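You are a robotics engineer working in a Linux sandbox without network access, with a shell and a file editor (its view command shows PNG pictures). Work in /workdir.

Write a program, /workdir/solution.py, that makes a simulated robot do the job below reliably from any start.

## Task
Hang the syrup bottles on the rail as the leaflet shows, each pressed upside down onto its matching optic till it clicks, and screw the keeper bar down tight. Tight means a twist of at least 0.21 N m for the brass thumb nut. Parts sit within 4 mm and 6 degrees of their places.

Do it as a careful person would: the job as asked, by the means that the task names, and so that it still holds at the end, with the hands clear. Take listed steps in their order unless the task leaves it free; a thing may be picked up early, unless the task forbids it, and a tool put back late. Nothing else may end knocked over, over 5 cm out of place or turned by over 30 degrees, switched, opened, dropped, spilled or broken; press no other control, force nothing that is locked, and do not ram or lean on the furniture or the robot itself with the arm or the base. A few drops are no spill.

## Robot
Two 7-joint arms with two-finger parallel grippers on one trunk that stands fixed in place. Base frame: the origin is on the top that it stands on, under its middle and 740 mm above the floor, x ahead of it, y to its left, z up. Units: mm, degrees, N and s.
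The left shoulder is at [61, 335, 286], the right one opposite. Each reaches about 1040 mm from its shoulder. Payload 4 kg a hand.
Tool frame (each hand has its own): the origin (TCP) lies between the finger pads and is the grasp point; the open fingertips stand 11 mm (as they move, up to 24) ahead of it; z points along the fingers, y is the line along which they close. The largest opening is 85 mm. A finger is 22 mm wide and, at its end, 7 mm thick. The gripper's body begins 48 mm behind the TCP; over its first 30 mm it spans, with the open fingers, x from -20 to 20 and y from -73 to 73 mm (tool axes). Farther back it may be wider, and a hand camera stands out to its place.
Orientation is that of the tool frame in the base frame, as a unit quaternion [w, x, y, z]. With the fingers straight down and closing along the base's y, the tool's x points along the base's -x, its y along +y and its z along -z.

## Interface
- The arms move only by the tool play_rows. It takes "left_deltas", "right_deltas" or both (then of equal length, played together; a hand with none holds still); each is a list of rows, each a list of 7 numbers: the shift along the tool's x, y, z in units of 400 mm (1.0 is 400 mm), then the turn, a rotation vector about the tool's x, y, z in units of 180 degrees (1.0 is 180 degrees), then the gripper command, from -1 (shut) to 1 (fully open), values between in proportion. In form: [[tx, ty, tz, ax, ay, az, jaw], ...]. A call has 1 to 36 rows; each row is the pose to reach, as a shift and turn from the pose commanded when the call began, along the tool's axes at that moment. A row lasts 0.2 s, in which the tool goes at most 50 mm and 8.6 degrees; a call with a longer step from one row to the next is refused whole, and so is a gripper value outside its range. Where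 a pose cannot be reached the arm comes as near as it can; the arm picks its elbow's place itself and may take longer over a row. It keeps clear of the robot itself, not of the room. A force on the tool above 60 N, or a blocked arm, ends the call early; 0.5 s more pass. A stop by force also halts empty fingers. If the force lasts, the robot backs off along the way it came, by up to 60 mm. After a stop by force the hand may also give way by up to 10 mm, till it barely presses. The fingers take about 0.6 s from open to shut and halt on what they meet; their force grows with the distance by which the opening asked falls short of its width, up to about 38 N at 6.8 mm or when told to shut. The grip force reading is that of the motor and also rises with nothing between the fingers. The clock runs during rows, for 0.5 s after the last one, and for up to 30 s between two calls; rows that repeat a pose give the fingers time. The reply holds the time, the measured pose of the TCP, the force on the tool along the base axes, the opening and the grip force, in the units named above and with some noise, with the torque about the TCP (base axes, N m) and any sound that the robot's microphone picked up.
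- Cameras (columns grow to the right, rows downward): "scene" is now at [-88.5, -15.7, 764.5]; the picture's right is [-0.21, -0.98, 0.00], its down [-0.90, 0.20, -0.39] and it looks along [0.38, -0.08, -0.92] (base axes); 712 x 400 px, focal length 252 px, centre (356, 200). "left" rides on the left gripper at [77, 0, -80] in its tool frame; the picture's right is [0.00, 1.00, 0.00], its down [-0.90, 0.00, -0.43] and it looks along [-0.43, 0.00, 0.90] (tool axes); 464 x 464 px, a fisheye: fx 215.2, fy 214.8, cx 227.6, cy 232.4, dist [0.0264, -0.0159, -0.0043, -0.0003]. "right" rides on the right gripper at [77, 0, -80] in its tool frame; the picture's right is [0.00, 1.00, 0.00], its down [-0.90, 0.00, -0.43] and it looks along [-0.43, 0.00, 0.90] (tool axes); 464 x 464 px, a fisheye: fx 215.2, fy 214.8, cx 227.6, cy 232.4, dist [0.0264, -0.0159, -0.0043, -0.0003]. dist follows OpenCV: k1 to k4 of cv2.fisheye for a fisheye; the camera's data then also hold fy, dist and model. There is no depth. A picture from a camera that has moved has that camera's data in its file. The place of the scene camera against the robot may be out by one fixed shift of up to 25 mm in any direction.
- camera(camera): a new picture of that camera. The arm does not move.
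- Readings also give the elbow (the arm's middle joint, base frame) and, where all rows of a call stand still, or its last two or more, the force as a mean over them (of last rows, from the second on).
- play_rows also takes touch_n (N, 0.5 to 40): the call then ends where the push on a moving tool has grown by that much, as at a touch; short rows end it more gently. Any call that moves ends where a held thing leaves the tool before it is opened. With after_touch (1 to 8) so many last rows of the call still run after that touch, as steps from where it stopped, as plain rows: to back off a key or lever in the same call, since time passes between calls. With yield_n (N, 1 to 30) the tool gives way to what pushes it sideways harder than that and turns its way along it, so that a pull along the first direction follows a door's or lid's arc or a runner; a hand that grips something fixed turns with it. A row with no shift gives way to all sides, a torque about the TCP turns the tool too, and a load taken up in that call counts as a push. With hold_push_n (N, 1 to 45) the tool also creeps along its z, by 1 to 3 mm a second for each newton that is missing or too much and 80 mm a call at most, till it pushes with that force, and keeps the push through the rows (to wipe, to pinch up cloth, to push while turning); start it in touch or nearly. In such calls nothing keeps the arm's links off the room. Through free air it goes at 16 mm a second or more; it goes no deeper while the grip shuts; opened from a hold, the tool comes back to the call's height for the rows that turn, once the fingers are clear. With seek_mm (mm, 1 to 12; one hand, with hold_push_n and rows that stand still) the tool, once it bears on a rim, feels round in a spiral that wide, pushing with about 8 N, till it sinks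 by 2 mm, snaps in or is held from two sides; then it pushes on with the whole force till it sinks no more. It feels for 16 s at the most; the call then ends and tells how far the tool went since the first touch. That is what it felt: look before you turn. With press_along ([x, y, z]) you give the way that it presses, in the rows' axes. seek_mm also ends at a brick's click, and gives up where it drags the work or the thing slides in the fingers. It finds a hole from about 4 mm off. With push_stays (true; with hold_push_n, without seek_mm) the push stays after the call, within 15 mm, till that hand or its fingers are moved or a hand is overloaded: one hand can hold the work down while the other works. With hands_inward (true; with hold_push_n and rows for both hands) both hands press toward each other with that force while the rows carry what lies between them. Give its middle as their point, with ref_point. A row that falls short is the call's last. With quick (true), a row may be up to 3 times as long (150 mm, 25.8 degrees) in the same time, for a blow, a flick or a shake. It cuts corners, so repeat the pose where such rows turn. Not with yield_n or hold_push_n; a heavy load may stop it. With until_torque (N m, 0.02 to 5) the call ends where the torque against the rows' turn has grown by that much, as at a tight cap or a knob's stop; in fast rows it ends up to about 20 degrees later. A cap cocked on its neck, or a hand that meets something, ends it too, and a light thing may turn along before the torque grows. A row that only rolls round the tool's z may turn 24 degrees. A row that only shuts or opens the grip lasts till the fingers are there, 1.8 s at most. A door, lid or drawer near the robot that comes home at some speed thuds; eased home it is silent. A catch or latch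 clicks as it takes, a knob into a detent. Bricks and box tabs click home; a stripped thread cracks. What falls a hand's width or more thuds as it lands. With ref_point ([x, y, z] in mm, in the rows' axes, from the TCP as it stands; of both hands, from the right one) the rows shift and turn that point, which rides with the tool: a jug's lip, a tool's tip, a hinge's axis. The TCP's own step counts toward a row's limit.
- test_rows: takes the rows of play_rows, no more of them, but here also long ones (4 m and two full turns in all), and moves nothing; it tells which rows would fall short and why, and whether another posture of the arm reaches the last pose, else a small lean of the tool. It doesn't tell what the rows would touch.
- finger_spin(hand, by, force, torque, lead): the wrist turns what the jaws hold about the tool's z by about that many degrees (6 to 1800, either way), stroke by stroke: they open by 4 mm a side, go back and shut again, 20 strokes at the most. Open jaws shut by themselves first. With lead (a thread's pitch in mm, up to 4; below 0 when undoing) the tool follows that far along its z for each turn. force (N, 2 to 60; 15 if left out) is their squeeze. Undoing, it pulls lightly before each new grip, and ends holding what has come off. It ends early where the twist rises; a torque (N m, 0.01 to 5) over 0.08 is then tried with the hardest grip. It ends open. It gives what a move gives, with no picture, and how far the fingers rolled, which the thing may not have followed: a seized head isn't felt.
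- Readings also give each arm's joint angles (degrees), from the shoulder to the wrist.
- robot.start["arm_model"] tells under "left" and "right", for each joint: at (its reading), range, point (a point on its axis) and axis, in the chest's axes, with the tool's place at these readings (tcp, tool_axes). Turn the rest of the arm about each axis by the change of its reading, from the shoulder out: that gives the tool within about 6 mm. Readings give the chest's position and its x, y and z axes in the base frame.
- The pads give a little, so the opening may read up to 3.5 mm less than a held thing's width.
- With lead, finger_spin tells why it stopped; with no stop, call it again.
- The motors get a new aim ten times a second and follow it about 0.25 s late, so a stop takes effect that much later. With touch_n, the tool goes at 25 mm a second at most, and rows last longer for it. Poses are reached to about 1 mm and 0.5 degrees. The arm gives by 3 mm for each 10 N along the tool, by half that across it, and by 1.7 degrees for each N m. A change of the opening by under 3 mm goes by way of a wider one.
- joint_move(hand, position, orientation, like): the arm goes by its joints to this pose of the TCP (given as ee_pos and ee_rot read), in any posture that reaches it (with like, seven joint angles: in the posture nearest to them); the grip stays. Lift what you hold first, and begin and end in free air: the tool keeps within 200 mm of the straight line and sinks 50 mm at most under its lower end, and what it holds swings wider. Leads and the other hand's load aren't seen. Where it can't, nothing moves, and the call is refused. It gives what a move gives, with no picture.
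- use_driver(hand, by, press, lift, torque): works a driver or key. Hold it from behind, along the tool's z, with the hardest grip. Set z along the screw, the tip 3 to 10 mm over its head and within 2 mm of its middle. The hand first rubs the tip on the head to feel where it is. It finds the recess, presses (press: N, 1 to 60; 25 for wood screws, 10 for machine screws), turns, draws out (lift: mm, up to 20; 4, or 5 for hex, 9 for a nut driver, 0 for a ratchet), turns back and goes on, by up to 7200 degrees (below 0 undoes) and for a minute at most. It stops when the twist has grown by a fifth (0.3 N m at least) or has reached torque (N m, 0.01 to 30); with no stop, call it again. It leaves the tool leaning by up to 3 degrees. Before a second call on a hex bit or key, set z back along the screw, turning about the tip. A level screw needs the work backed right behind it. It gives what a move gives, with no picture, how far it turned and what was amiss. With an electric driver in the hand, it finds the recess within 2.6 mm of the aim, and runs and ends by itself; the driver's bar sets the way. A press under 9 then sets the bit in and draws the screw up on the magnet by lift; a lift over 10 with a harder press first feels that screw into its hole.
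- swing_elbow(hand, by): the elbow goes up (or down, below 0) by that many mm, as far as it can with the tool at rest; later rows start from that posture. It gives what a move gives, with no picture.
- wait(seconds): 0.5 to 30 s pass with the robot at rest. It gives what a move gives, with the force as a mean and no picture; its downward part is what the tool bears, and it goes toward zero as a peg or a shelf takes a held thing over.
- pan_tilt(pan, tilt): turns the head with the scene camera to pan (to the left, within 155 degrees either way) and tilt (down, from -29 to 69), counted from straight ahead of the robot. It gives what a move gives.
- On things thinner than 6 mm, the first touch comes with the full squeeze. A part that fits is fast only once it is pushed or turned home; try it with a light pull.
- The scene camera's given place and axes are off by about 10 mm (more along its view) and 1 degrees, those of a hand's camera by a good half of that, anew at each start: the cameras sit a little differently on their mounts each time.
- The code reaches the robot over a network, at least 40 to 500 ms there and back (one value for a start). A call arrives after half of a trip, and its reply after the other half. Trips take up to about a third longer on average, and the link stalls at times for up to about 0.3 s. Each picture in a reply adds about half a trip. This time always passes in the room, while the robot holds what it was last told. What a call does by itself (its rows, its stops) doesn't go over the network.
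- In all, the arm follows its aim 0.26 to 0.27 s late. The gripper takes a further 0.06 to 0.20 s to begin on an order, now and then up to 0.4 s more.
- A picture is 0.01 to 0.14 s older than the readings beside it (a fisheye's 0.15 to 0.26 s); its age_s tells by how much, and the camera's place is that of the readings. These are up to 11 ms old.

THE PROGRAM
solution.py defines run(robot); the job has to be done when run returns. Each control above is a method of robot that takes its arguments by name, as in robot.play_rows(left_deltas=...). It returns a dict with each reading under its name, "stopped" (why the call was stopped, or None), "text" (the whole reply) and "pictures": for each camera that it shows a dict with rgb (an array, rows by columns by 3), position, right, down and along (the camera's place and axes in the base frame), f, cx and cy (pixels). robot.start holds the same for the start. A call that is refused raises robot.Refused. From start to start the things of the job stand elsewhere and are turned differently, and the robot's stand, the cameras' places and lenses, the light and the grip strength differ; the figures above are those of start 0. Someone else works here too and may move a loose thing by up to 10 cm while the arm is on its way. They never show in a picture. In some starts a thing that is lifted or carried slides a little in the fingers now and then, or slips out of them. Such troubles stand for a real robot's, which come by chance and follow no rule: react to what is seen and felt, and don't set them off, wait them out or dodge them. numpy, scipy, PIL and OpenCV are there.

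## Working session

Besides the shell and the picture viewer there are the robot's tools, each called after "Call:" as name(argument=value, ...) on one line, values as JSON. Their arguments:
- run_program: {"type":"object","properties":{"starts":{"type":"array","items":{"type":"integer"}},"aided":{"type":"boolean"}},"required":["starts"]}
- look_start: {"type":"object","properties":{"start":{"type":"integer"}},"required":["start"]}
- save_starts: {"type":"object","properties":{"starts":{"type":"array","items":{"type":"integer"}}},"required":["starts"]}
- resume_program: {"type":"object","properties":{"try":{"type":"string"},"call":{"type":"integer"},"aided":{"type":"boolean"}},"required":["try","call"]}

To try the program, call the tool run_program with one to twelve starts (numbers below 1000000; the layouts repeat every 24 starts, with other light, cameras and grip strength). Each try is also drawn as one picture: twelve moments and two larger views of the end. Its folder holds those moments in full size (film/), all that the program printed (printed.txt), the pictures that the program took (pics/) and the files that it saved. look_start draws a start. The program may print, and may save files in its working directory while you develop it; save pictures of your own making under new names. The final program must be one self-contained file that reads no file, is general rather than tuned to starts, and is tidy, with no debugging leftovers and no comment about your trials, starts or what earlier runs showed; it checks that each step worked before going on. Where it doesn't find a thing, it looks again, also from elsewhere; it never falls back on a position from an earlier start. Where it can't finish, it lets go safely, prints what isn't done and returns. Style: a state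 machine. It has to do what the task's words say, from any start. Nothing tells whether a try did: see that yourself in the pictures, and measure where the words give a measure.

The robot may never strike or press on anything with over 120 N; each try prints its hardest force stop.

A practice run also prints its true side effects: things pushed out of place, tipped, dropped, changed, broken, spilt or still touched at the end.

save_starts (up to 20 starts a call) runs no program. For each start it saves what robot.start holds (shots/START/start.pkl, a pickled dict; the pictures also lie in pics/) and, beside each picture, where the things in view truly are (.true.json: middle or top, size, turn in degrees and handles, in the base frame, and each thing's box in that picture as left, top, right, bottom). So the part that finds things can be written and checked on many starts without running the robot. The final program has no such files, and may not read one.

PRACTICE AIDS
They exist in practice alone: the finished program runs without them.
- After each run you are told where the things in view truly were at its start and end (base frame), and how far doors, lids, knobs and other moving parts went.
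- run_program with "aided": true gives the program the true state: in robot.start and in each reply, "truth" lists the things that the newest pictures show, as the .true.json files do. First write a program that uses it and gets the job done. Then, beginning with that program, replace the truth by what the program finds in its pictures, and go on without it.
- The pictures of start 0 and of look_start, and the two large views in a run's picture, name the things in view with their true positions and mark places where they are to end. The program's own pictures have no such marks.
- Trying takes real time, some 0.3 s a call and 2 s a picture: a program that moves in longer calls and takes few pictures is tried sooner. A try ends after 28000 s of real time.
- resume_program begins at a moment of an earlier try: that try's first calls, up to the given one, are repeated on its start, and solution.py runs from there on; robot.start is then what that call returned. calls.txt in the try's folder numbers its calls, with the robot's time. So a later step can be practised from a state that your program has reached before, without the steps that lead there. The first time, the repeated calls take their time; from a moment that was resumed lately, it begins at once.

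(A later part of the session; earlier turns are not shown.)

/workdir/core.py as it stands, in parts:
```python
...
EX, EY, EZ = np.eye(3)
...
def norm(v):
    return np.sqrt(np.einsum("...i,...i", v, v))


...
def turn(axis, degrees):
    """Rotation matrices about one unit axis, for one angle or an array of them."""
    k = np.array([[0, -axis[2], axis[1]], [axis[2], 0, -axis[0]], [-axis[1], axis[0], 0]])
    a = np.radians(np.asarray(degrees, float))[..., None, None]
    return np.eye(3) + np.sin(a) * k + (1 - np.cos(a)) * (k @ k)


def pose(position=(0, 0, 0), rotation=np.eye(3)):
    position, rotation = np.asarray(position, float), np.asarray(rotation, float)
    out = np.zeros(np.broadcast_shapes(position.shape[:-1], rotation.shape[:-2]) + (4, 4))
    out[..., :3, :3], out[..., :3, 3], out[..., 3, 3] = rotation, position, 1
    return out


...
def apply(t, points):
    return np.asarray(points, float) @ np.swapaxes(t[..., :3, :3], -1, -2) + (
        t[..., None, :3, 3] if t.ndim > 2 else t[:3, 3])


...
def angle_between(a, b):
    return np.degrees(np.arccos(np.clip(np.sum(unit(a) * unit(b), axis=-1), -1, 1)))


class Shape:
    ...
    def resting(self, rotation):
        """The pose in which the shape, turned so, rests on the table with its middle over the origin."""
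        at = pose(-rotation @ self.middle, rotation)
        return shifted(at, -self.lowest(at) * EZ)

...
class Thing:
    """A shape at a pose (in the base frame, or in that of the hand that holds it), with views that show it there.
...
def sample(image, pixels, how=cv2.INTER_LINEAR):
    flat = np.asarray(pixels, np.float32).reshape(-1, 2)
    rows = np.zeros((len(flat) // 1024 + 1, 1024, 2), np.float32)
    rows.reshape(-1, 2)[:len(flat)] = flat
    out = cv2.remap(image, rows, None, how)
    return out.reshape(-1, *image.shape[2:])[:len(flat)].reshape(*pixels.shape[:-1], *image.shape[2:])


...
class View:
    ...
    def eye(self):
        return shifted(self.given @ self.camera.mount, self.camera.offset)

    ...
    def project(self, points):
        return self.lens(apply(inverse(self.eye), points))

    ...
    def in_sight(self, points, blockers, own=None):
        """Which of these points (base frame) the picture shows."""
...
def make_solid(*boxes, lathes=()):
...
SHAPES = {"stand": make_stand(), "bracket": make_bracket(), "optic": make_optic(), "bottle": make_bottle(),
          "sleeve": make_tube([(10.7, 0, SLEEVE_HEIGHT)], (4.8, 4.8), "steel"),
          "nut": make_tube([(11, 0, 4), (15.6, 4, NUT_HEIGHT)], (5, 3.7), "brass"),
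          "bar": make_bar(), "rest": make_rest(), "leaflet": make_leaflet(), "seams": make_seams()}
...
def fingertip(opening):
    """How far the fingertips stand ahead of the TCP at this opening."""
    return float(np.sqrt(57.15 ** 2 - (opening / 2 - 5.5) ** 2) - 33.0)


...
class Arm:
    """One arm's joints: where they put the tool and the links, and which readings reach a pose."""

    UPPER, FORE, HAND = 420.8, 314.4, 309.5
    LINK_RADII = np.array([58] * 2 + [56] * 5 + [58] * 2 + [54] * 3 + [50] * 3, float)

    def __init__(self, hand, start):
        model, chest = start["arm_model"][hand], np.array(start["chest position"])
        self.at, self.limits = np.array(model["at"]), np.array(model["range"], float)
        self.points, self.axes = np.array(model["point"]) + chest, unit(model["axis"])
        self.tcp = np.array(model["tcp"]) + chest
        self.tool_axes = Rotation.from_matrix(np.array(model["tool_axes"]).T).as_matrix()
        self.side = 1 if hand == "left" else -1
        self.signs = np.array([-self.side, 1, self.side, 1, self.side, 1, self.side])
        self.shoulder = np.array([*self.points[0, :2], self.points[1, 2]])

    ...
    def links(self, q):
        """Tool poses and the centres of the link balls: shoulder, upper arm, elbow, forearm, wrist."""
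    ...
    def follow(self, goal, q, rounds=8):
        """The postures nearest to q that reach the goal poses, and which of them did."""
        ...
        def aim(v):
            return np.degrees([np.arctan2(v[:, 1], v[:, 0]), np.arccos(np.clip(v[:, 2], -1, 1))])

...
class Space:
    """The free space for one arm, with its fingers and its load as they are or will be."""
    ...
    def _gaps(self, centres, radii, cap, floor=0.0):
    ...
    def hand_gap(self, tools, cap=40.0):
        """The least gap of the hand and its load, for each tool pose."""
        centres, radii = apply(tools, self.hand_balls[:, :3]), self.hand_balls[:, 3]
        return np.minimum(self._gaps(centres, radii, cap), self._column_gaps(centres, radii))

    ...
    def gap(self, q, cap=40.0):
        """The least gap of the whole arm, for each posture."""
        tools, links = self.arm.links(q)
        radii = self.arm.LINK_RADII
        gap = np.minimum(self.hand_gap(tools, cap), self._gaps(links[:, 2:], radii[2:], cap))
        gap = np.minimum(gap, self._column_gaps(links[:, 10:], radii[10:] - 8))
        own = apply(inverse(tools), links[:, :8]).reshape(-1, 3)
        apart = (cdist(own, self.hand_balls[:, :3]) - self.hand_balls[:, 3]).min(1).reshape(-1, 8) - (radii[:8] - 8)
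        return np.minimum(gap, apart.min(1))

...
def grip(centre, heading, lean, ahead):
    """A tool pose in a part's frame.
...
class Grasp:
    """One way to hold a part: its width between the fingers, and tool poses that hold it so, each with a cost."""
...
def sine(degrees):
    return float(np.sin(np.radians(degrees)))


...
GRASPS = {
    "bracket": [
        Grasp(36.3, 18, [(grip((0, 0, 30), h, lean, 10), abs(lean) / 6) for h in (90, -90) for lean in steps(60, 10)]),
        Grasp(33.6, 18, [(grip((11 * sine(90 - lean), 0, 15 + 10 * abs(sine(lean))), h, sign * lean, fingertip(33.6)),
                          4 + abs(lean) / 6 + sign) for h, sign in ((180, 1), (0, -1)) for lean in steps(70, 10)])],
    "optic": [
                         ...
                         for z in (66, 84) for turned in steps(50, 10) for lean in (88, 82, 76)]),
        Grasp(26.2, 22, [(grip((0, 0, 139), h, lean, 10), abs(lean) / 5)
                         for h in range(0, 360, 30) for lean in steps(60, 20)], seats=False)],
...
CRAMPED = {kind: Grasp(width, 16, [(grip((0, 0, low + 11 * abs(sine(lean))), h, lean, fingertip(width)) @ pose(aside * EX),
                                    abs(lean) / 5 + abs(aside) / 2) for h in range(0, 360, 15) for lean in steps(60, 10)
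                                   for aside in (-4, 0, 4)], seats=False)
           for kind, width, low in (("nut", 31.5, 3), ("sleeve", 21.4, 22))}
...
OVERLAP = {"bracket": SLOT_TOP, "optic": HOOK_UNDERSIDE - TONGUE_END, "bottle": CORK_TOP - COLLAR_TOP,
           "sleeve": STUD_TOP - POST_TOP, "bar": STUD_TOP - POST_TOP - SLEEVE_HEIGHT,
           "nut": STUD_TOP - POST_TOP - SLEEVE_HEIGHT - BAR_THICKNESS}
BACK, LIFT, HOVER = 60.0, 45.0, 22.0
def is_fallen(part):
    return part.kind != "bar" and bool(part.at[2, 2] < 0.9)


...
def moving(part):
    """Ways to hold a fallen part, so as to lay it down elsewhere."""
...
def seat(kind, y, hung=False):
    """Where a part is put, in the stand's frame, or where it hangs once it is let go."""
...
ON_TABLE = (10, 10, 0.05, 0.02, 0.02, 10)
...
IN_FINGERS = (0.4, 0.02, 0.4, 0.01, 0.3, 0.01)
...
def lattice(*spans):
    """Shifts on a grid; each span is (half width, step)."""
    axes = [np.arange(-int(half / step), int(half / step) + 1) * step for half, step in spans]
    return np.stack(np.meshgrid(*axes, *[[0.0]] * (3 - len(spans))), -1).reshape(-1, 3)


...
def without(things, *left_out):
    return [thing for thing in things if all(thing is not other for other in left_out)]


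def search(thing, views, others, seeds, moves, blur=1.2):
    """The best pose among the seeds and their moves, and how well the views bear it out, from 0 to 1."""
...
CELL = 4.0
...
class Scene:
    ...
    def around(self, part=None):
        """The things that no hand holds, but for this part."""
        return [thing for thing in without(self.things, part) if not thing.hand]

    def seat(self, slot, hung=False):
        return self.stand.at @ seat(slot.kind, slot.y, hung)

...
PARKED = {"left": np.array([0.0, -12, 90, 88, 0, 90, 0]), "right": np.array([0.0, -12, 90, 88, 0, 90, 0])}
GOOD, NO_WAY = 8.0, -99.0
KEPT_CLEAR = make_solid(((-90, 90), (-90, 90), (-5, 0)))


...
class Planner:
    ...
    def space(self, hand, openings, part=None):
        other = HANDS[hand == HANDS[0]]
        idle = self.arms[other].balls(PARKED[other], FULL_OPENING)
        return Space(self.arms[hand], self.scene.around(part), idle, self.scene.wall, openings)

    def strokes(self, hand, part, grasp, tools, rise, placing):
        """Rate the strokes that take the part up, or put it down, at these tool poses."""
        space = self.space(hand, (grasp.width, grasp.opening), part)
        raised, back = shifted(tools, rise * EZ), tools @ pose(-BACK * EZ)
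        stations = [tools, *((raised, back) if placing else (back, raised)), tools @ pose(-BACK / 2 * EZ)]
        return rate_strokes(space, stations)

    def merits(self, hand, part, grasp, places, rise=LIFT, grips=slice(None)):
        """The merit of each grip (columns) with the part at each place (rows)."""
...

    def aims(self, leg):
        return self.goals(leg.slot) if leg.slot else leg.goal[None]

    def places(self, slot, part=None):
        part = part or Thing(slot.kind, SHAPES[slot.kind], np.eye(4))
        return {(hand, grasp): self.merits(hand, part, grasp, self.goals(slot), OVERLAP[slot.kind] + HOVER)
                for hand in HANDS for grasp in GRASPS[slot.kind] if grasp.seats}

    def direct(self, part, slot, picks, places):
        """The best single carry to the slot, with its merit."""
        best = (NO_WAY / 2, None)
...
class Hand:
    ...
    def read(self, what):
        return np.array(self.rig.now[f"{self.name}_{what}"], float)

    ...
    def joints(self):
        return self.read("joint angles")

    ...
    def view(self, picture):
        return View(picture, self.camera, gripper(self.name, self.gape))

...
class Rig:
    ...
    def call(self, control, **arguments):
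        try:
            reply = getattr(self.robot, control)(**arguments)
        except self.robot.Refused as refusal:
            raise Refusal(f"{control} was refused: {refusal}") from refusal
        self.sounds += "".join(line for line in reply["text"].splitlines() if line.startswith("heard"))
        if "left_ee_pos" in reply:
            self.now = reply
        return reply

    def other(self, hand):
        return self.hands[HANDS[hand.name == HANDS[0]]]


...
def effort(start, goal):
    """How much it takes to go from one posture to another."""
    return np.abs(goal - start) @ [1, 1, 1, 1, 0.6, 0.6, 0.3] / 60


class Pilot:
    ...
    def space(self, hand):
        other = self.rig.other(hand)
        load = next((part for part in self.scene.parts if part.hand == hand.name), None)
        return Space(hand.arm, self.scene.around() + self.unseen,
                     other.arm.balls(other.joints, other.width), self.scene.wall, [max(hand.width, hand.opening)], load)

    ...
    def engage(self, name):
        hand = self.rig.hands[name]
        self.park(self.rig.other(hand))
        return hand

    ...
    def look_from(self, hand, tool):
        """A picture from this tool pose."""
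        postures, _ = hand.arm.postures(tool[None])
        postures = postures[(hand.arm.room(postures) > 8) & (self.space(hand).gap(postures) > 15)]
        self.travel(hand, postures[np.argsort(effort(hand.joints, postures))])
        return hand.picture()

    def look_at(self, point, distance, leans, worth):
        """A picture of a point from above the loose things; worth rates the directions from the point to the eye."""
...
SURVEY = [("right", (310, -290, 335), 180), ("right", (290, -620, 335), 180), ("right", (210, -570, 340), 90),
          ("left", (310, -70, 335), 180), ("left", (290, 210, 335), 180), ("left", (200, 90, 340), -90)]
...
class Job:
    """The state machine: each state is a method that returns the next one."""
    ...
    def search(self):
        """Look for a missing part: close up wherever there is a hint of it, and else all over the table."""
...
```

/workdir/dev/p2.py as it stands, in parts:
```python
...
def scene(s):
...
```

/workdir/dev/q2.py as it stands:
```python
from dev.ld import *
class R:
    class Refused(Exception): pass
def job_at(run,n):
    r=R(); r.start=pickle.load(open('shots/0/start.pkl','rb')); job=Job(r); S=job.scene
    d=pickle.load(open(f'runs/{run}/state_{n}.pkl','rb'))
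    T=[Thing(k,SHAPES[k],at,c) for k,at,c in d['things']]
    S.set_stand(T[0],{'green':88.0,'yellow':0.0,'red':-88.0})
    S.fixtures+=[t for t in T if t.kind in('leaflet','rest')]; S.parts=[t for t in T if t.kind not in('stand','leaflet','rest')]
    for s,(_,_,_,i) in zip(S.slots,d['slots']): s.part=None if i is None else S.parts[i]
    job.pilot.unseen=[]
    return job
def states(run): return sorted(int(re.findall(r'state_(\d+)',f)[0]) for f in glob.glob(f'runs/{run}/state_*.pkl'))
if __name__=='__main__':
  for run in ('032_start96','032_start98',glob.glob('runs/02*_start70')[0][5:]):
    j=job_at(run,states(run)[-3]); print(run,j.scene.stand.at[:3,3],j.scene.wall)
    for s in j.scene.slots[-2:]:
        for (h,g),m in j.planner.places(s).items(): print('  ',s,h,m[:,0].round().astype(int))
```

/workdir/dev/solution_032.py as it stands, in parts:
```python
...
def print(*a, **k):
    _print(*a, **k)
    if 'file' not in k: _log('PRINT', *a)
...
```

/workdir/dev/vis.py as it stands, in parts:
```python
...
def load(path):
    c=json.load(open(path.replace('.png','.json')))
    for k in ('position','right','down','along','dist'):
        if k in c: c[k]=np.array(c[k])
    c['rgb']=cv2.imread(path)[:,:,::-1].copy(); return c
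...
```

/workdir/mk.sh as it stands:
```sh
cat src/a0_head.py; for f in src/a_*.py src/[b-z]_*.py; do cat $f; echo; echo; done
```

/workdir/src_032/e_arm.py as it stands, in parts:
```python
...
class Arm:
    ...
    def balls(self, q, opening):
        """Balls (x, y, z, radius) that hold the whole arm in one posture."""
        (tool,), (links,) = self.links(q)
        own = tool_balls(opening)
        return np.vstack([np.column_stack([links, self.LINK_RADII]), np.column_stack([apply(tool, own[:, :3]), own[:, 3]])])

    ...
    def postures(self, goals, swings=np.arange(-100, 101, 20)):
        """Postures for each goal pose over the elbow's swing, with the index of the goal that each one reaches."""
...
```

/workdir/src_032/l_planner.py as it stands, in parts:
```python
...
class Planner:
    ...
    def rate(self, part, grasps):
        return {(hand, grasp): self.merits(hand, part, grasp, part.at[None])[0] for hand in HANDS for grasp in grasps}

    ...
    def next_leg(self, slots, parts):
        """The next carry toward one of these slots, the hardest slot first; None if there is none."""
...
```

```bash
cd /workdir; export OMP_NUM_THREADS=1 OPENBLAS_NUM_THREADS=1; cp dev/solution_032.py solution.py
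grep -h "^approach.* nut .* nut" runs/0{21,22,23,24,30,32}*/log.txt | awk '{print $7,"hand",$8,"nut"}' | sort | uniq -c
cat > dev/e1.py <<'EOF'
from dev.ed import *
sub('e_arm','''    LINK_RADII = np.array([58] * 2 + [56] * 5 + [58] * 2 + [54] * 3 + [50] * 3, float)
''','''    LINK_RADII = np.array([58] * 2 + [56] * 5 + [58] * 2 + [54] * 3 + [50] * 3, float)
    # More room for the upper arm, which bulges near the shoulder and sways as the arm picks its elbow's place.
    SWAY = np.array([0] * 2 + [15, 25, 25, 15] + [0] * 9, float)
''')
sub('f_plan','self._gaps(links[:, 2:], radii[2:], cap))','self._gaps(links[:, 2:], (radii + self.arm.SWAY)[2:], cap))')
sub('g_grasp','''        Grasp(26.2, 22, [(grip((0, 0, 139), h, lean, 10), abs(lean) / 5)''','''        Grasp(26.2, 22, [(grip((0, 0, 139), h, lean, 10), abs(lean) / 5 + 12 * (lean < -30))''')
sub('l_planner','''    def aims(self, leg):
        return self.goals(leg.slot) if leg.slot else leg.goal[None]
''','''    def aims(self, leg):
        """The poses in which a carry may end; for a nut, those that leave the hand the most room to turn."""
        goals = self.goals(leg.slot) if leg.slot else leg.goal[None]
        if leg.part.kind != "nut":
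            return goals
        tools = goals @ leg.grip
        barred = self.space(leg.hand, [leg.grasp.opening], leg.part).hand_gap(tools) <= 0
        room = angle_between(tools[:, None, :3, 0], tools[barred, :3, 0]).min(1, initial=180)
        return goals[room > room.max() - 20]
''')
sub('l_planner','''        part = part or Thing(slot.kind, SHAPES[slot.kind], np.eye(4))
        return {(hand, grasp): self.merits(hand, part, grasp, self.goals(slot), OVERLAP[slot.kind] + HOVER)
                for hand in HANDS for grasp in GRASPS[slot.kind] if grasp.seats}
''','''        """The merits of the grips that seat a part in a slot.

        An arm that turns a nut close by its own shoulder swings its elbow round, so the other one does that if it can.
        """
        part = part or Thing(slot.kind, SHAPES[slot.kind], np.eye(4))
        places = {(hand, grasp): self.merits(hand, part, grasp, self.goals(slot), OVERLAP[slot.kind] + HOVER)
                  for hand in HANDS for grasp in GRASPS[slot.kind] if grasp.seats}
        from_afar = {(hand, grasp): merits for (hand, grasp), merits in places.items() if merits.max() > GOOD
                     and norm(self.scene.seat(slot)[:2, 3] - self.arms[hand].shoulder[:2]) > FOLDED}
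        return from_afar if from_afar and slot.kind == "nut" else places
''')
sub('l_planner','GOOD, NO_WAY = 8.0, -99.0\n','GOOD, NO_WAY = 8.0, -99.0\nFOLDED = 270.0\n')
sub('m_rig','''        if "left_ee_pos" in reply:
''','''        for line in reply["text"].splitlines():
            if "leant on" in line:
                print(f"Warning: {line}.")
        if "left_ee_pos" in reply:
''')
sub('m_rig','''        self.sounds += "".join(line for line in reply["text"].splitlines() if line.startswith("heard"))
        for line in reply["text"].splitlines():
            if "leant on" in line:
''','''        for line in reply["text"].splitlines():
            if line.startswith("heard"):
                self.sounds += line
            elif "leant on" in line:
''')
EOF
python -m dev.e1; sh mk.sh > core.py; python dev/lint.py core.py; grep -n "def angle_between" -A3 core.py; awk 'length>120{print FILENAME":"FNR": "$0}' src/*.py; cat src/a0_head.py
```

```text
     28 left hand left nut
      2 left hand right nut
     13 right hand left nut
     34 right hand right nut
undefined set()
unused []
long lines 29 max 130
81:def angle_between(a, b):
82-    return np.degrees(np.arccos(np.clip(np.sum(unit(a) * unit(b), axis=-1), -1, 1)))
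83-
84-
src/c_view.py:116:                 seen[seen] = ~thing.shape.hides(apply(back, points[seen]), apply(back, eye), -0.3 if thing is own else 0.8)
src/e_arm.py:91:         return np.vstack([np.column_stack([links, self.LINK_RADII]), np.column_stack([apply(tool, own[:, :3]), own[:, 3]])])
src/e_arm.py:128:         a = np.column_stack([a1, a2, a3, a4, *aim(rest[:, :, 2]), np.degrees(np.arctan2(-rest[:, 2, 1], rest[:, 2, 0]))])
src/g_grasp.py:55: CRAMPED = {kind: Grasp(width, 16, [(grip((0, 0, low + 11 * abs(sine(lean))), h, lean, fingertip(width)) @ pose(aside * EX),
src/g_grasp.py:60: RIGHTING = {"bracket": ((21,), range(30, 61, 5)), "optic": ((94,), range(10, 81, 10)), "bottle": ((66, 84, 48), (2, 8, 14)),
src/g_grasp.py:99:     faces = [(line * np.copysign(1, line @ across), width, 21) for line, width in ((x, 36.3), (y, 33.6), (z, BRACKET_TOP))]
src/g_grasp.py:145:     return list(moving(part)) if is_fallen(part) else GRASPS[part.kind] + [CRAMPED.get(part.kind)] * (part.kind in CRAMPED)
src/h_fit.py:34:     slack = norm(moves).max() + max(norm(apply(seed, thing.shape.middle) - apply(seeds[0], thing.shape.middle)) for seed in seeds)
src/h_fit.py:38:         sums, counts = map(sum, zip(*[view.support(thing.moved(seed), near, moves, blur) for view, near in zip(views, blockers)]))
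src/i_find.py:4: GROUND = np.stack(np.meshgrid(np.arange(-200, 600, CELL), np.arange(-900, 600, CELL), [0.0], indexing="ij"), -1)[:, :, 0]
src/i_find.py:16:     view.camera.table_hue = float(np.median(sample(blue - red, view.project(points[view.in_sight(points, [view.screen])]))))
src/i_find.py:56:     rows = np.max([np.roll(a, cells, 1) * b * np.roll(c, -cells, 1) for a, b, c in itertools.permutations(labels)], axis=0)
src/i_find.py:66:         return sum(view.tone(colour, view.project(points)) @ view.in_sight(points, [view.screen], stand) for view in views)
src/i_find.py:175:     moves, freedom = (lattice((3, 1), (0, 1), (3, 1)), IN_FINGERS) if nut.hand else (lattice((6, 1.5), (6, 1.5)), ON_TABLE)
src/i_find.py:290:     """The best guess at a part, with its merit: standing on the table, or else lying anyhow or on one of these seats."""
src/l_planner.py:140:         (hand, grasp), merits = max(self.rate(part, grasps).items(), key=lambda pick: (pick[1] - pick[0][1].costs).max())
src/l_planner.py:147:         """The best carry to a place on the table, with its merit; given places, a second carry must reach one of them."""
src/l_planner.py:160:                     worth = np.minimum(self.merits(hand, part, grasp, stops, grips=some), merits[some]) - grasp.costs[some]
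src/l_planner.py:166:                     worth = np.minimum(self.merits(hand, part, grasp, stops, grips=some), merits[some]) - grasp.costs[some]
src/l_planner.py:176:         """The carry that stands a fallen part up, or else brings it to where that can be done; None if there is none."""
src/l_planner.py:183:         return self.by_table(part, self.rate(part, list(moving(part))), places, [part.shape.resting(part.at[:3, :3])])[1]
src/l_planner.py:218:         planner.scene.parts, planner.scene.fixtures = without(self.scene.parts, *absent), [*self.scene.fixtures, *present]
src/m_rig.py:79:         """Sink by stages to a pose from drop mm over it, taking out what the arm misses. Returns whether the way was free."""
src/m_rig.py:100:         return self.play(np.hstack([path @ axes, 0 * path]), hold_push_n=force, press_along=(down @ axes).tolist(), **options)
src/n_pilot.py:30:         """Go to the first of these postures to which there is a way; with a load, over the table if that can be done."""
src/n_pilot.py:87:         _, *onward = self.planner.strokes(leg.hand, leg.part, leg.grasp, self.planner.aims(leg) @ leg.grip, leg.rise, True)
src/n_pilot.py:118:             rating = value[index] + np.minimum(merit, 24) - effort(hand.joints, postures) - 30 * (space.gap(postures) < 20)
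src/p_job.py:49:                 self.views.append(self.pilot.look_from(self.pilot.engage(name), grip(np.add(position, aside), heading, 0, 0)))
src/p_job.py:147:             views.append(self.pilot.look_at(point, 230, (-25, -10), lambda ways: 60 * (ways @ edges.T).max(1) + new(ways)))
import contextlib
import copy
import functools
import itertools
import operator

import cv2
import numpy as np
from scipy import ndimage
from scipy.spatial.distance import cdist
from scipy.spatial.transform import Rotation
```

```bash
cd /workdir; export OMP_NUM_THREADS=1 OPENBLAS_NUM_THREADS=1; sed -i 's/FOLDED = 270.0/FOLDED = 300.0/' src/l_planner.py; sh mk.sh > core.py; cp core.py /tmp/before.py
cat > dev/e1.py <<'EOF'
from dev.ed import *
def brk(f,a,b,ind): sub(f,a+' '+b,a+'\n'+' '*ind+b)
brk('c_view','apply(back, points[seen]), apply(back, eye),','-0.3 if thing is own',48)
brk('e_arm','np.column_stack([links, self.LINK_RADII]),','np.column_stack([apply(tool, own',26)
brk('e_arm','*aim(rest[:, :, 2]),','np.degrees(np.arctan2(-rest',29)
sub('g_grasp','''CRAMPED = {kind: Grasp(width, 16, [(grip((0, 0, low + 11 * abs(sine(lean))), h, lean, fingertip(width)) @ pose(aside * EX),
                                    abs(lean) / 5 + abs(aside) / 2) for h in range(0, 360, 15) for lean in steps(60, 10)
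                                   for aside in (-4, 0, 4)], seats=False)
           for kind, width, low in (("nut", 31.5, 3), ("sleeve", 21.4, 22))}''','''CRAMPED = {
    kind: Grasp(width, 16, [(grip((0, 0, low + 11 * abs(sine(lean))), h, lean, fingertip(width)) @ pose(aside * EX),
                             abs(lean) / 5 + abs(aside) / 2)
                            for h in range(0, 360, 15) for lean in steps(60, 10) for aside in (-4, 0, 4)], seats=False)
    for kind, width, low in (("nut", 31.5, 3), ("sleeve", 21.4, 22))}''')
sub('g_grasp',''' "bottle": ((66, 84, 48), (2, 8, 14)),
            "sleeve": ((27, 20), range(30, 61, 5)), "nut"''','''
            "bottle": ((66, 84, 48), (2, 8, 14)), "sleeve": ((27, 20), range(30, 61, 5)),
            "nut"''')
brk('g_grasp','line @ across), width, 21)','for line, width in',13)
sub('g_grasp','''    return list(moving(part)) if is_fallen(part) else GRASPS[part.kind] + [CRAMPED.get(part.kind)] * (part.kind in CRAMPED)''',
'''    return (list(moving(part)) if is_fallen(part)
            else GRASPS[part.kind] + [CRAMPED.get(part.kind)] * (part.kind in CRAMPED))''')
brk('h_fit','apply(seeds[0], thing.shape.middle))','for seed in seeds)',36)
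brk('h_fit','near, moves, blur)','for view, near in zip(views, blockers)]))',38)
brk('i_find','np.arange(-900, 600, CELL), [0.0],','indexing="ij")',30)
sub('i_find','''float(np.median(sample(blue - red, view.project(''','''float(np.median(
        sample(blue - red, view.project(''')
brk('i_find','np.roll(c, -cells, 1)','for a, b, c in itertools',19)
brk('i_find','view.in_sight(points, [view.screen], stand)','for view in views)',19)
sub('i_find','''(lattice((3, 1), (0, 1), (3, 1)), IN_FINGERS) if nut.hand else (lattice((6, 1.5), (6, 1.5)), ON_TABLE)''','''((lattice((3, 1), (0, 1), (3, 1)), IN_FINGERS) if nut.hand
                      else (lattice((6, 1.5), (6, 1.5)), ON_TABLE))''')
sub('i_find','standing on the table, or else lying anyhow or on one of these seats.','upright on the table, or else lying anyhow or on these seats.')
brk('l_planner','max(self.rate(part, grasps).items(),','key=lambda pick',36)
sub('l_planner','given places, a second carry must reach one of them.','given places, the next one must reach them.')
s=open('src/l_planner.py').read()
a='worth = np.minimum(self.merits(hand, part, grasp, stops, grips=some), merits[some]) - grasp.costs[some]'
s=s.replace(a,'worth = (np.minimum(self.merits(hand, part, grasp, stops, grips=some), merits[some])\n'+' '*29+'- grasp.costs[some])'); open('src/l_planner.py','w').write(s)
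sub('l_planner','or else brings it to where that can be done; None if there is none.','or else brings it to where that can be done, if there is one.')
brk('l_planner','list(moving(part))), places,','[part.shape.resting(part.at',29)
sub('l_planner','''planner.scene.parts, planner.scene.fixtures = without(self.scene.parts, *absent), [*self.scene.fixtures, *present]''',
'''planner.scene.parts, planner.scene.fixtures = (without(self.scene.parts, *absent),
                                                       [*self.scene.fixtures, *present])''')
sub('m_rig','taking out what the arm misses. Returns whether the way was free.','correcting each miss. Returns whether the way was free.')
brk('m_rig','hold_push_n=force,','press_along=',25)
sub('n_pilot','with a load, over the table if that can be done.','with a load, over the table if possible.')
brk('n_pilot','self.planner.aims(leg) @ leg.grip,','leg.rise, True)',42)
sub('n_pilot','''rating = value[index] + np.minimum(merit, 24) - effort(hand.joints, postures) - 30 * (space.gap(postures) < 20)''','''rating = (value[index] + np.minimum(merit, 24) - effort(hand.joints, postures)
                      - 30 * (space.gap(postures) < 20))''')
brk('p_job','look_from(self.pilot.engage(name),','grip(np.add',55)
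brk('p_job','look_at(point, 230, (-25, -10),','lambda ways',44)
EOF
python -m dev.e1; sh mk.sh > core.py; python dev/lint.py core.py
python - <<'EOF'
import ast
def norm(p):
    t=ast.parse(open(p).read())
    for n in ast.walk(t):
        if isinstance(n,(ast.FunctionDef,ast.ClassDef,ast.Module)) and ast.get_docstring(n): n.body[0].value.value=''
    return ast.dump(t)
print('same code:',norm('/tmp/before.py')==norm('core.py'))
EOF
cat > dev/q3.py <<'EOF'
from dev.q2 import *
import sys
for run in sys.argv[1:]:
    L=open(f'runs/{run}/log.txt').read()
    for n in states(run)[:-1]:
        j=job_at(run,n); sl=j.scene.next_slots; parts=[p for p in j.scene.loose if p.kind==sl[0].kind]
        leg=j.planner.next_leg(sl,parts)
        m=re.search(rf'approach #{n} .*wall=\S+ (.*) z ',L)
        new=f'{leg.part} {leg.hand} {leg.slot}' if leg else None
        if m and m[1]!=new or not leg: print(run,n,m and m[1],'->',new,flush=True)
        if leg and leg.part.kind=='nut': print('   ',run,new,len(j.planner.aims(leg)),flush=True)
EOF
(timeout 150 python -m dev.q3 032_start96 032_start100 > /tmp/a.txt 2>&1 &) ; timeout 150 python -m dev.q3 032_start97 032_start101 032_start103 > /tmp/b.txt 2>&1; sleep 5; cat /tmp/a.txt /tmp/b.txt
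```

```text
undefined set()
unused []
long lines 0 max 120
same code: True
032_start96 603 nut right right nut -> nut left right nut
    032_start96 nut left right nut 3
032_start96 641 nut left left nut -> nut left None
    032_start96 nut left None 1
    032_start100 nut left right nut 3
    032_start100 nut right left nut 24
032_start97 391 red bottle right None -> green bottle left None
032_start97 419 red bottle left red bottle -> green bottle left None
032_start97 456 yellow bottle left None -> green bottle right None
032_start97 490 yellow bottle left yellow bottle -> green bottle right None
032_start97 757 nut right right nut -> nut left left nut
    032_start97 nut left left nut 24
032_start97 783 nut right right nut -> nut left left nut
    032_start97 nut left left nut 24
    032_start97 nut left left nut 24
032_start101 256 red bottle left None -> green bottle right None
032_start101 292 red bottle left red bottle -> green bottle right None
032_start101 330 yellow bottle left None -> green bottle right None
032_start101 359 yellow bottle left yellow bottle -> green bottle right None
032_start101 553 nut right right nut -> nut left left nut
    032_start101 nut left left nut 24
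    032_start101 nut left left nut 24
032_start103 332 red bottle right None -> green bottle right None
032_start103 359 red bottle left red bottle -> green bottle right None
032_start103 397 yellow bottle left None -> green bottle right None
032_start103 430 yellow bottle left yellow bottle -> green bottle right None
032_start103 625 nut right right nut -> nut left left nut
    032_start103 nut left left nut 24
    032_start103 nut left left nut 24
```

```bash
cd /workdir; grep -n "#" core.py | cut -c1-170; head -30 core.py; grep -n -i "trial\b\|debug\|open(\|pickle\|truth" core.py | cut -c1-140
```

```text
261:        self.mount = np.eye(4)  # how it sits off its mount
262:        self.stray = np.zeros(3)  # how the place that its pictures give lies off the mount
263:        self.offset = np.zeros(3)  # how its arm's readings are off
445:# Every part's frame has x toward the stand's front, y along the rail and z up, as the part stands on the table.
458:# Where a part meets the part that bears it, in its own frame.
633:# The ways in which a part can lie on the table, other than upright.
640:# Balls (x, y, z, radius) that hold a carried part.
701:    # More room for the upper arm, which bulges near the shoulder and sways as the arm picks its elbow's place.
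1022:# A finer choice of grips, for a small part that stands in a corner.
1028:# For a fallen part: the heights along its axis at which it is held, and the leans toward its top, to stand it up.
1032:# The turns about its upright axis that leave a part as it was, and how far it sinks onto its seat.
1135:# How far a pose may be off, along and about the axes of the thing's pivot.
1376:# For each kind: the tone that gives it away, that tone's height and radius, and the step in which its turn is tried.
1379:# The same for a fallen part, and the heights along its own axis at which that tone gathers.
1471:# How the hues of a bottle's glass differ from those of its label.
2298:    # Finding things
2424:    # Taking a part up
2499:    # Putting it down
2644:    # Setbacks, and the end
import contextlib
import copy
import functools
import itertools
import operator

import cv2
import numpy as np
from scipy import ndimage
from scipy.spatial.distance import cdist
from scipy.spatial.transform import Rotation

EX, EY, EZ = np.eye(3)
HANDS = ("left", "right")


def norm(v):
    return np.sqrt(np.einsum("...i,...i", v, v))


def unit(v):
    v = np.asarray(v, float)
    return v / (norm(v)[..., None] + 1e-12)


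def wrap(angle, period=360.0):
    return (angle + period / 2) % period - period / 2


def turn(axis, degrees):
934:        for trial in trials[better[::len(better) // 4 + 1]]:
935:            if passable(before, trial) and passable(trial, after):
936:                path[i] = trial
1290:    """Search each trial (seeds, moves), fit the most promising ones, and return the best thing with its merit."""
1291:    found = sorted((search(thing, views, others, *trial, blur) for trial in trials), key=BY_MERIT, reverse=True)
1585:        found, merit_found = max((best_of(part, [view], others, [trial], freedom) for trial in trials),
```

```bash
cd /workdir; export OMP_NUM_THREADS=1 OPENBLAS_NUM_THREADS=1; sed -i "s/{'green':88.0,'yellow':0.0,'red':-88.0}/{'red':-88.0,'yellow':0.0,'green':88.0}/" dev/q2.py; sed -n '/^def read_labels/,/^$/p' core.py; sed -n '/^def read_labels/,+12p' core.py | tail -5
cat > dev/q4.py <<'EOF'
from dev.q2 import *
import sys
run=sys.argv[1]; L=open(f'runs/{run}/log.txt').read(); S=Arm.SWAY.copy()
for n in map(int,sys.argv[2:]):
    j=job_at(run,n); sl=j.scene.next_slots; parts=[p for p in j.scene.loose if p.kind==sl[0].kind]
    for k in (0,1):
        Arm.SWAY=S*k
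        leg=j.planner.next_leg(sl,parts)
        print(run,n,k,[(str(s),round(max((m-w[1].costs).max() for w,m in j.planner.places(s).items()),1)) for s in sl],f'{leg.part} {leg.hand} {leg.slot}',flush=True)
EOF
(timeout 60 python -m dev.q4 032_start101 256 292 553 > /tmp/a.txt 2>&1 &) ; timeout 60 python -m dev.q4 032_start103 332 359 625 > /tmp/b.txt 2>&1; sleep 1; cat /tmp/a.txt /tmp/b.txt | sed 's/np.float64//g'
```

```text
def read_labels(stand, views):
    """Where each colour belongs along the rail."""
    def strength(colour, y):
        points = apply(stand.at, (47, y, PLATE_TOP) + lattice((6, 2), (28, 2)))
        return sum(view.tone(colour, view.project(points)) @ view.in_sight(points, [view.screen], stand)
                   for view in views)

    return dict(max((list(zip(COLOURS, ys)) for ys in itertools.permutations((-PITCH, 0, PITCH))),
                    key=lambda order: sum(strengths[place] for place in order)))


def find_leaflet(views, others):
032_start101 256 0 [('red bottle', (15.2)), ('yellow bottle', (16.6)), ('green bottle', (17.8))] red bottle left None
032_start101 256 1 [('red bottle', (15.2)), ('yellow bottle', (15.6)), ('green bottle', (8.7))] green bottle right None
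032_start101 292 0 [('red bottle', (15.2)), ('yellow bottle', (16.6)), ('green bottle', (17.8))] red bottle left red bottle
032_start101 292 1 [('red bottle', (15.2)), ('yellow bottle', (15.6)), ('green bottle', (8.7))] green bottle right None
032_start101 553 0 [('right nut', (21.6)), ('left nut', (21.6))] nut left left nut
032_start101 553 1 [('right nut', (21.6)), ('left nut', (21.6))] nut left left nut
032_start103 332 0 [('red bottle', (14.4)), ('yellow bottle', (16.6)), ('green bottle', (17.8))] red bottle right None
032_start103 332 1 [('red bottle', (14.4)), ('yellow bottle', (9.7)), ('green bottle', (8.8))] green bottle right None
032_start103 359 0 [('red bottle', (14.4)), ('yellow bottle', (16.6)), ('green bottle', (17.8))] red bottle left red bottle
032_start103 359 1 [('red bottle', (14.4)), ('yellow bottle', (9.7)), ('green bottle', (8.8))] green bottle right None
032_start103 625 0 [('right nut', (21.6)), ('left nut', (21.6))] nut left left nut
032_start103 625 1 [('right nut', (21.6)), ('left nut', (21.6))] nut left left nut
```

```bash
cd /workdir; export OMP_NUM_THREADS=1 OPENBLAS_NUM_THREADS=1
cat > dev/q5.py <<'EOF'
from dev.q2 import *
Arm.SWAY=Arm.SWAY*0
def show(j,hand,Q):
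    a=j.planner.arms[hand]; sp=j.planner.space(hand,[60]); _,l=a.links(Q)
    G=np.array([sp._gaps(l[:,i:i+1],a.LINK_RADII[i:i+1],99.) for i in range(2,9)]).T
    for q,g,ll in zip(Q,G,l): print('   ',q.round(),g.round(),ll[7].round())
j=job_at('032_start101',states('032_start101')[0]); 
for run,n in (('032_start101',None),):
    L=open(f'runs/{run}/log.txt').read(); m=re.search(r'approach #(\d+) .*green bottle (\w+) green bottle',L); print(m[0]); j=job_at(run,int(m[1]))
    sl=j.scene.next_slots; leg=j.planner.next_leg(sl,[p for p in j.scene.loose if p.kind=='bottle'])
    i,me,Q=j.planner.strokes(leg.hand,leg.part,leg.grasp,(leg.goal@leg.grip)[None],leg.rise,True); print(me); show(j,leg.hand,Q)
j=job_at('032_start100',298); sl=j.scene.next_slots; leg=j.planner.next_leg(sl,[p for p in j.scene.loose if p.kind=='bottle'])
i,me,Q=j.planner.strokes(leg.hand,leg.part,leg.grasp,(leg.part.at@leg.grip)[None],LIFT,False); print(leg.hand,me); show(j,leg.hand,Q)
show(j,leg.hand,j.planner.arms[leg.hand].follow((leg.part.at@leg.grip),Q)[0])
EOF
python -m dev.q5; grep -n "def ramp" -A3 core.py
```

```text
approach #423 t=834 cpu=77 wall=59:31 green bottle left green bottle
275:def ramp(value, zero, one):
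276-    return np.clip((value - zero) / (one - zero), 0, 1)
277-
278-Traceback (most recent call last):
  File "<frozen runpy>", line 203, in _run_module_as_main
  File "<frozen runpy>", line 88, in _run_code
  File "/workdir/dev/q5.py", line 11, in <module>
    i,me,Q=j.planner.strokes(leg.hand,leg.part,leg.grasp,(leg.goal@leg.grip)[None],leg.rise,True); print(me); show(j,leg.hand,Q)
                             ^^^^^^^^
AttributeError: 'NoneType' object has no attribute 'hand'
```

```bash
cd /workdir; export OMP_NUM_THREADS=1 OPENBLAS_NUM_THREADS=1; sed -i "s/{'red':-88.0,'yellow':0.0,'green':88.0}/{c:y for k,y,c,_ in d['slots'] if k=='optic'}/" dev/q2.py; python -m dev.q5
```

```text
approach #423 t=834 cpu=77 wall=59:31 green bottle left green bottle
[ -6.95  -2.2    2.3    6.03   6.73 -13.6    0.53  -1.42 -24.74   2.32   6.04   6.61 -13.49   0.62  -1.53]
    [ 10. 103. -94.  74.   9.  76. -90.] [13. 47. 99. 99. 99. 99. 99.] [463. 267. 183.]
    [ 11.  93. -77.  74.  -9.  76. -76.] [25. 63. 99. 99. 99. 99. 99.] [475. 264. 256.]
    [ 14.  83. -59.  75. -27.  81. -62.] [37. 79. 99. 99. 99. 99. 99.] [470. 242. 328.]
    [ 21.  75. -41.  75. -42.  89. -51.] [46. 92. 99. 99. 99. 99. 99.] [448. 203. 390.]
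    [ 30.  69. -21.  75. -56.  99. -42.] [52. 99. 99. 99. 99. 99. 99.] [413. 152. 432.]
    [-169.  -83.  121.   77.  -26.   81.  -62.] [37. 80. 99. 99. 99. 99. 99.] [469. 240. 333.]
    [-162.  -74.  140.   77.  -41.   89.  -50.] [47. 93. 99. 99. 99. 99. 99.] [445. 198. 395.]
    [-153.  -69.  160.   77.  -55.  101.  -41.] [53. 99. 99. 99. 99. 99. 99.] [407. 145. 436.]
    [  10.  103.  -94.   74. -171.  -76.   90.] [13. 47. 99. 99. 99. 99. 99.] [464. 267. 183.]
    [ 14.  83. -59.  75. 153. -81. 117.] [37. 79. 99. 99. 99. 99. 99.] [470. 242. 329.]
    [ 21.  75. -41.  75. 138. -89. 129.] [46. 92. 99. 99. 99. 99. 99.] [448. 203. 390.]
    [ 30.  69. -21.  75. 124. -99. 138.] [52. 99. 99. 99. 99. 99. 99.] [413. 152. 432.]
    [-169.  -83.  121.   77.  154.  -81.  118.] [38. 80. 99. 99. 99. 99. 99.] [468. 240. 333.]
    [-162.  -74.  140.   77.  139.  -90.  130.] [47. 93. 99. 99. 99. 99. 99.] [444. 198. 395.]
    [-153.  -69.  160.   77.  125. -101.  139.] [53. 99. 99. 99. 99. 99. 99.] [407. 145. 436.]
right [-8.76  8.94 17.49 19.82 21.25 21.64 20.98 11.75 -7.97  8.16 15.47 15.76 13.34 13.13 13.73 -8.76  8.89 17.48 19.81 10.03 -7.49 -7.98  8.11 15.46 15.75  3.28 -9.84]
    [ 87.  83. 102.  38. -90. 109.  39.] [23. 36. 79. 46. 33. 12. 35.] [ 97.  89. 320.]
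    [ 87.  77.  83.  38. -72. 102.  38.] [26. 40. 84. 53. 56. 44. 66.] [ 91.  84. 359.]
    [ 85.  72.  64.  37. -54.  96.  35.] [26. 41. 91. 68. 73. 74. 92.] [ 98.  74. 397.]
    [ 81.  68.  43.  37. -36.  91.  30.] [26. 40. 89. 90. 97. 99. 99.] [118.  62. 429.]
    [ 76.  66.  22.  36. -17.  87.  24.] [23. 35. 85. 99. 99. 99. 99.] [147.  47. 451.]
    [70. 65.  0. 36.  2. 86. 17.] [20. 29. 78. 99. 99. 99. 99.] [182.  33. 461.]
    [ 65.  67. -22.  35.  22.  88.  10.] [15. 20. 69. 99. 99. 99. 99.] [219.  20. 457.]
    [ 60.  70. -43.  35.  41.  91.   4.] [11. 10. 60. 99. 99. 99. 99.] [252.  11. 441.]
    [-96. -82. -78.  34. -90. 109.  39.] [32. 42. 75. 43. 35. 13. 36.] [ 97.  88. 321.]
    [-96. -77. -97.  34. -72. 103.  39.] [34. 46. 79. 49. 53. 43. 64.] [ 90.  84. 357.]
    [ -98.  -73. -117.   35.  -54.   96.   36.] [34. 47. 89. 62. 68. 71. 89.] [ 96.  76. 393.]
    [-101.  -69. -137.   35.  -36.   91.   32.] [33. 45. 93. 82. 90. 95. 99.] [112.  65. 425.]
    [-106.  -66. -158.   36.  -17.   88.   26.] [31. 42. 89. 99. 99. 99. 99.] [139.  51. 449.]
    [-118.  -66.  158.   37.   22.   87.   11.] [22. 26. 74. 99. 99. 99. 99.] [211.  23. 461.]
    [-122.  -70.  137.   37.   41.   90.    5.] [16. 15. 64. 99. 99. 99. 99.] [246.  13. 446.]
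    [  87.   83.  102.   38.   90. -109. -141.] [23. 36. 79. 46. 33. 13. 35.] [ 97.  89. 320.]
    [  87.   77.   83.   38.  108. -102. -142.] [26. 40. 84. 53. 55. 44. 66.] [ 90.  84. 359.]
    [  85.   72.   64.   37.  126.  -96. -145.] [26. 41. 91. 68. 72. 74. 92.] [ 98.  75. 397.]
    [  81.   68.   43.   37.  144.  -91. -150.] [26. 40. 89. 90. 97. 99. 99.] [117.  62. 429.]
    [  76.   66.   22.   36.  163.  -87. -156.] [23. 35. 85. 99. 99. 99. 99.] [147.  47. 451.]
    [  65.   67.  -22.   35. -158.  -88. -170.] [15. 20. 70. 99. 99. 99. 99.] [218.  20. 457.]
    [ -96.  -82.  -78.   34.   90. -109. -141.] [32. 42. 75. 43. 35. 14. 36.] [ 96.  88. 321.]
    [ -96.  -77.  -97.   34.  108. -103. -142.] [34. 46. 79. 49. 53. 43. 64.] [ 90.  84. 357.]
    [ -98.  -73. -117.   35.  126.  -96. -144.] [34. 47. 89. 62. 68. 71. 89.] [ 95.  76. 393.]
    [-101.  -69. -137.   35.  144.  -91. -149.] [33. 46. 93. 81. 90. 95. 99.] [112.  65. 425.]
    [-106.  -66. -158.   36.  163.  -88. -154.] [31. 42. 89. 99. 99. 99. 99.] [138.  51. 449.]
    [-118.  -66.  158.   37. -158.  -87. -169.] [22. 26. 74. 99. 99. 99. 99.] [210.  23. 461.]
    [ 90.  88. 101.  45. -91. 105.  43.] [25. 39. 68. 28. 25. 15. 27.] [ 78.  91. 281.]
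    [ 90.  81.  82.  45. -73.  97.  42.] [27. 42. 73. 36. 35. 36. 51.] [ 72.  89. 329.]
    [ 87.  75.  63.  45. -55.  89.  39.] [27. 42. 85. 54. 56. 61. 76.] [ 83.  81. 374.]
    [ 83.  71.  43.  44. -37.  82.  33.] [25. 39. 89. 80. 86. 85. 98.] [108.  69. 412.]
    [ 77.  68.  22.  44. -17.  79.  25.] [22. 34. 83. 99. 99. 99. 99.] [144.  53. 438.]
    [70. 67.  0. 43.  2. 77. 17.] [18. 25. 75. 99. 99. 99. 99.] [185.  37. 449.]
    [ 63.  69. -21.  42.  22.  79.   8.] [13. 15. 65. 99. 99. 99. 99.] [228.  22. 443.]
    [ 58.  73. -42.  42.  42.  83.   1.] [ 8.  3. 54. 99. 99. 99. 99.] [267.  10. 424.]
    [-93. -88. -79.  42. -91. 105.  43.] [31. 45. 65. 25. 24. 16. 28.] [ 77.  91. 283.]
    [-94. -82. -98.  42. -73.  97.  42.] [35. 48. 69. 32. 32. 35. 50.] [ 72.  89. 327.]
    [ -96.  -76. -117.   42.  -55.   89.   39.] [35. 48. 79. 48. 51. 59. 73.] [ 80.  83. 370.]
    [-100.  -71. -137.   42.  -37.   83.   34.] [33. 46. 93. 71. 79. 82. 94.] [102.  72. 407.]
    [-105.  -68. -158.   43.  -17.   79.   27.] [30. 40. 87. 99. 99. 99. 99.] [135.  58. 435.]
    [-119.  -68.  159.   44.   23.   78.   10.] [19. 21. 69. 99. 99. 99. 99.] [220.  26. 447.]
    [-124.  -72.  138.   44.   42.   82.    2.] [12.  9. 58. 99. 99. 99. 99.] [261.  12. 429.]
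    [  90.   88.  101.   45.   89. -105. -137.] [25. 39. 68. 28. 25. 15. 27.] [ 77.  91. 281.]
    [  90.   81.   82.   45.  107.  -97. -138.] [27. 42. 73. 35. 34. 36. 51.] [ 72.  89. 329.]
    [  87.   75.   63.   44.  125.  -89. -141.] [27. 42. 85. 54. 56. 61. 76.] [ 83.  81. 374.]
    [  83.   71.   43.   44.  143.  -82. -147.] [25. 39. 89. 80. 86. 85. 98.] [108.  69. 412.]
    [  77.   68.   22.   44.  163.  -79. -155.] [22. 34. 83. 99. 99. 99. 99.] [143.  54. 438.]
    [  63.   69.  -21.   42. -158.  -79. -172.] [13. 15. 65. 99. 99. 99. 99.] [228.  22. 444.]
    [ -93.  -88.  -79.   42.   89. -105. -137.] [31. 45. 65. 24. 24. 16. 28.] [ 77.  91. 283.]
    [ -94.  -82.  -98.   42.  107.  -97. -138.] [35. 48. 69. 32. 32. 35. 50.] [ 72.  89. 327.]
    [ -96.  -76. -117.   42.  125.  -90. -141.] [35. 48. 79. 48. 51. 59. 73.] [ 80.  83. 370.]
    [-100.  -71. -137.   42.  143.  -83. -146.] [33. 46. 93. 71. 79. 82. 94.] [102.  72. 407.]
    [-105.  -68. -158.   43.  163.  -79. -153.] [30. 40. 87. 99. 99. 99. 99.] [135.  58. 435.]
    [-119.  -68.  159.   44. -157.  -78. -170.] [19. 22. 69. 99. 99. 99. 99.] [219.  26. 448.]
```

```bash
cd /workdir; export OMP_NUM_THREADS=1 OPENBLAS_NUM_THREADS=1; sed -i 's/SWAY = np.array(\[0\] \* 2 + \[15, 25, 25, 15\] + \[0\] \* 9, float)/SWAY = np.array([0] * 3 + [50, 40, 15] + [0] * 9, float)/' src/e_arm.py; sh mk.sh > core.py; grep -n "SWAY" core.py
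(timeout 100 python -m dev.q3 032_start96 032_start100 021_start70 > /tmp/a.txt 2>&1 &) ; timeout 100 python -m dev.q3 032_start97 032_start101 032_start103 032_start102 > /tmp/b.txt 2>&1; sleep 3; cat /tmp/a.txt /tmp/b.txt
python - <<'EOF'
from dev.q2 import *
for run in ('032_start96','032_start100','032_start101','032_start102','021_start70'):
    j=job_at(run,states(run)[-1]); print(run,[j.planner.space(h,[85]).gap(PARKED[h][None]) for h in HANDS])
    j.pilot.unseen=[Thing("unseen", make_solid(((-400, 520), (-900, 450), (0, 255))), np.eye(4))]
for s in range(0,24,3):
    r=R(); r.start=pickle.load(open(f'shots/{s}/start.pkl','rb')); j=Job(r); out=[]
    for name,position,heading in SURVEY:
        h=j.rig.hands[name]; sp=Space(h.arm,j.scene.around()+j.pilot.unseen,j.rig.other(h).arm.balls(PARKED[j.rig.other(h).name],85),j.scene.wall,[85])
        P,_=h.arm.postures(grip(position,heading,0,0)[None]); out.append(int(((h.arm.room(P)>8)&(sp.gap(P)>15)).sum()))
    print(s,out,[j.pilot.space(h).gap(h.joints[None]) for h in j.rig.hands.values()])
EOF
```

```text
702:    SWAY = np.array([0] * 3 + [50, 40, 15] + [0] * 9, float)
853:        gap = np.minimum(self.hand_gap(tools, cap), self._gaps(links[:, 2:], (radii + self.arm.SWAY)[2:], cap))
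032_start96 147 red optic right None -> green optic left green optic
032_start96 171 red optic right red optic -> green optic left green optic
032_start96 267 red bottle left None -> green bottle left None
032_start96 304 red bottle left red bottle -> green bottle left None
032_start96 346 yellow bottle left None -> green bottle left None
032_start96 394 yellow bottle left yellow bottle -> green bottle left None
032_start96 538 sleeve right left sleeve -> sleeve left left sleeve
032_start96 603 nut right right nut -> nut left right nut
    032_start96 nut left right nut 3
032_start96 641 nut left left nut -> nut left None
    032_start96 nut left None 1
032_start100 251 red bottle left None -> green bottle left None
032_start100 367 red bottle left None -> green bottle left None
032_start100 406 red bottle left red bottle -> green bottle left None
032_start100 447 yellow bottle left None -> green bottle left None
032_start100 483 yellow bottle left yellow bottle -> green bottle left None
    032_start100 nut left right nut 3
    032_start100 nut right left nut 24
021_start70 30 bracket right left bracket [30. 30.] -> bracket left right bracket
021_start70 64 bracket left middle bracket [30. 30.] -> bracket left right bracket
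021_start70 99 bracket left right bracket [ 8.6 30. ] -> bracket left right bracket
021_start70 108 bracket right None [18.4 30. ] -> bracket right None
021_start70 131 bracket right right bracket [23.3 30. ] -> bracket right right bracket
021_start70 159 red optic left red optic [19.3 20.7] -> red optic left red optic
021_start70 192 green optic right green optic [18.4 20.7] -> green optic left green optic
021_start70 223 yellow optic right yellow optic [23. 30.] -> yellow optic right yellow optic
021_start70 252 red bottle left None [16.9 17.7] -> red bottle left None
021_start70 291 red bottle left red bottle [13.9 17.7] -> red bottle left red bottle
021_start70 332 green bottle right None [17.3 18.1] -> green bottle right None
021_start70 369 green bottle right green bottle [14.1 18.1] -> green bottle right green bottle
021_start70 410 yellow bottle right None [4.7 3.9] -> yellow bottle right None
032_start97 391 red bottle right None -> green bottle left None
032_start97 419 red bottle left red bottle -> green bottle left None
032_start97 456 yellow bottle left None -> green bottle right None
032_start97 490 yellow bottle left yellow bottle -> green bottle right None
032_start97 757 nut right right nut -> nut left left nut
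    032_start97 nut left left nut 24
032_start97 783 nut right right nut -> nut left left nut
    032_start97 nut left left nut 24
    032_start97 nut left left nut 24
032_start101 256 red bottle left None -> green bottle right None
032_start101 292 red bottle left red bottle -> green bottle right None
032_start101 330 yellow bottle left None -> green bottle right None
032_start101 359 yellow bottle left yellow bottle -> green bottle right None
032_start101 553 nut right right nut -> nut left left nut
    032_start101 nut left left nut 24
    032_start101 nut left left nut 24
032_start103 430 yellow bottle left yellow bottle -> green bottle right None
032_start103 625 nut right right nut -> nut left left nut
    032_start103 nut left left nut 24
    032_start103 nut left left nut 24
032_start96 [array([40.]), array([40.])]
032_start100 [array([40.]), array([40.])]
032_start101 [array([40.]), array([40.])]
032_start102 [array([40.]), array([40.])]
021_start70 [array([40.]), array([40.])]
0 [27, 16, 23, 25, 24, 21] [array([40.]), array([40.])]
3 [27, 16, 23, 25, 24, 21] [array([38.88]), array([40.])]
6 [27, 16, 23, 25, 24, 21] [array([30.98]), array([40.])]
9 [27, 16, 23, 25, 24, 21] [array([35.13]), array([40.])]
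12 [27, 16, 23, 25, 24, 21] [array([33.77]), array([40.])]
15 [27, 16, 23, 25, 24, 21] [array([37.53]), array([40.])]
18 [27, 16, 23, 25, 24, 21] [array([30.62]), array([40.])]
21 [27, 16, 23, 25, 24, 21] [array([37.78]), array([40.])]
```

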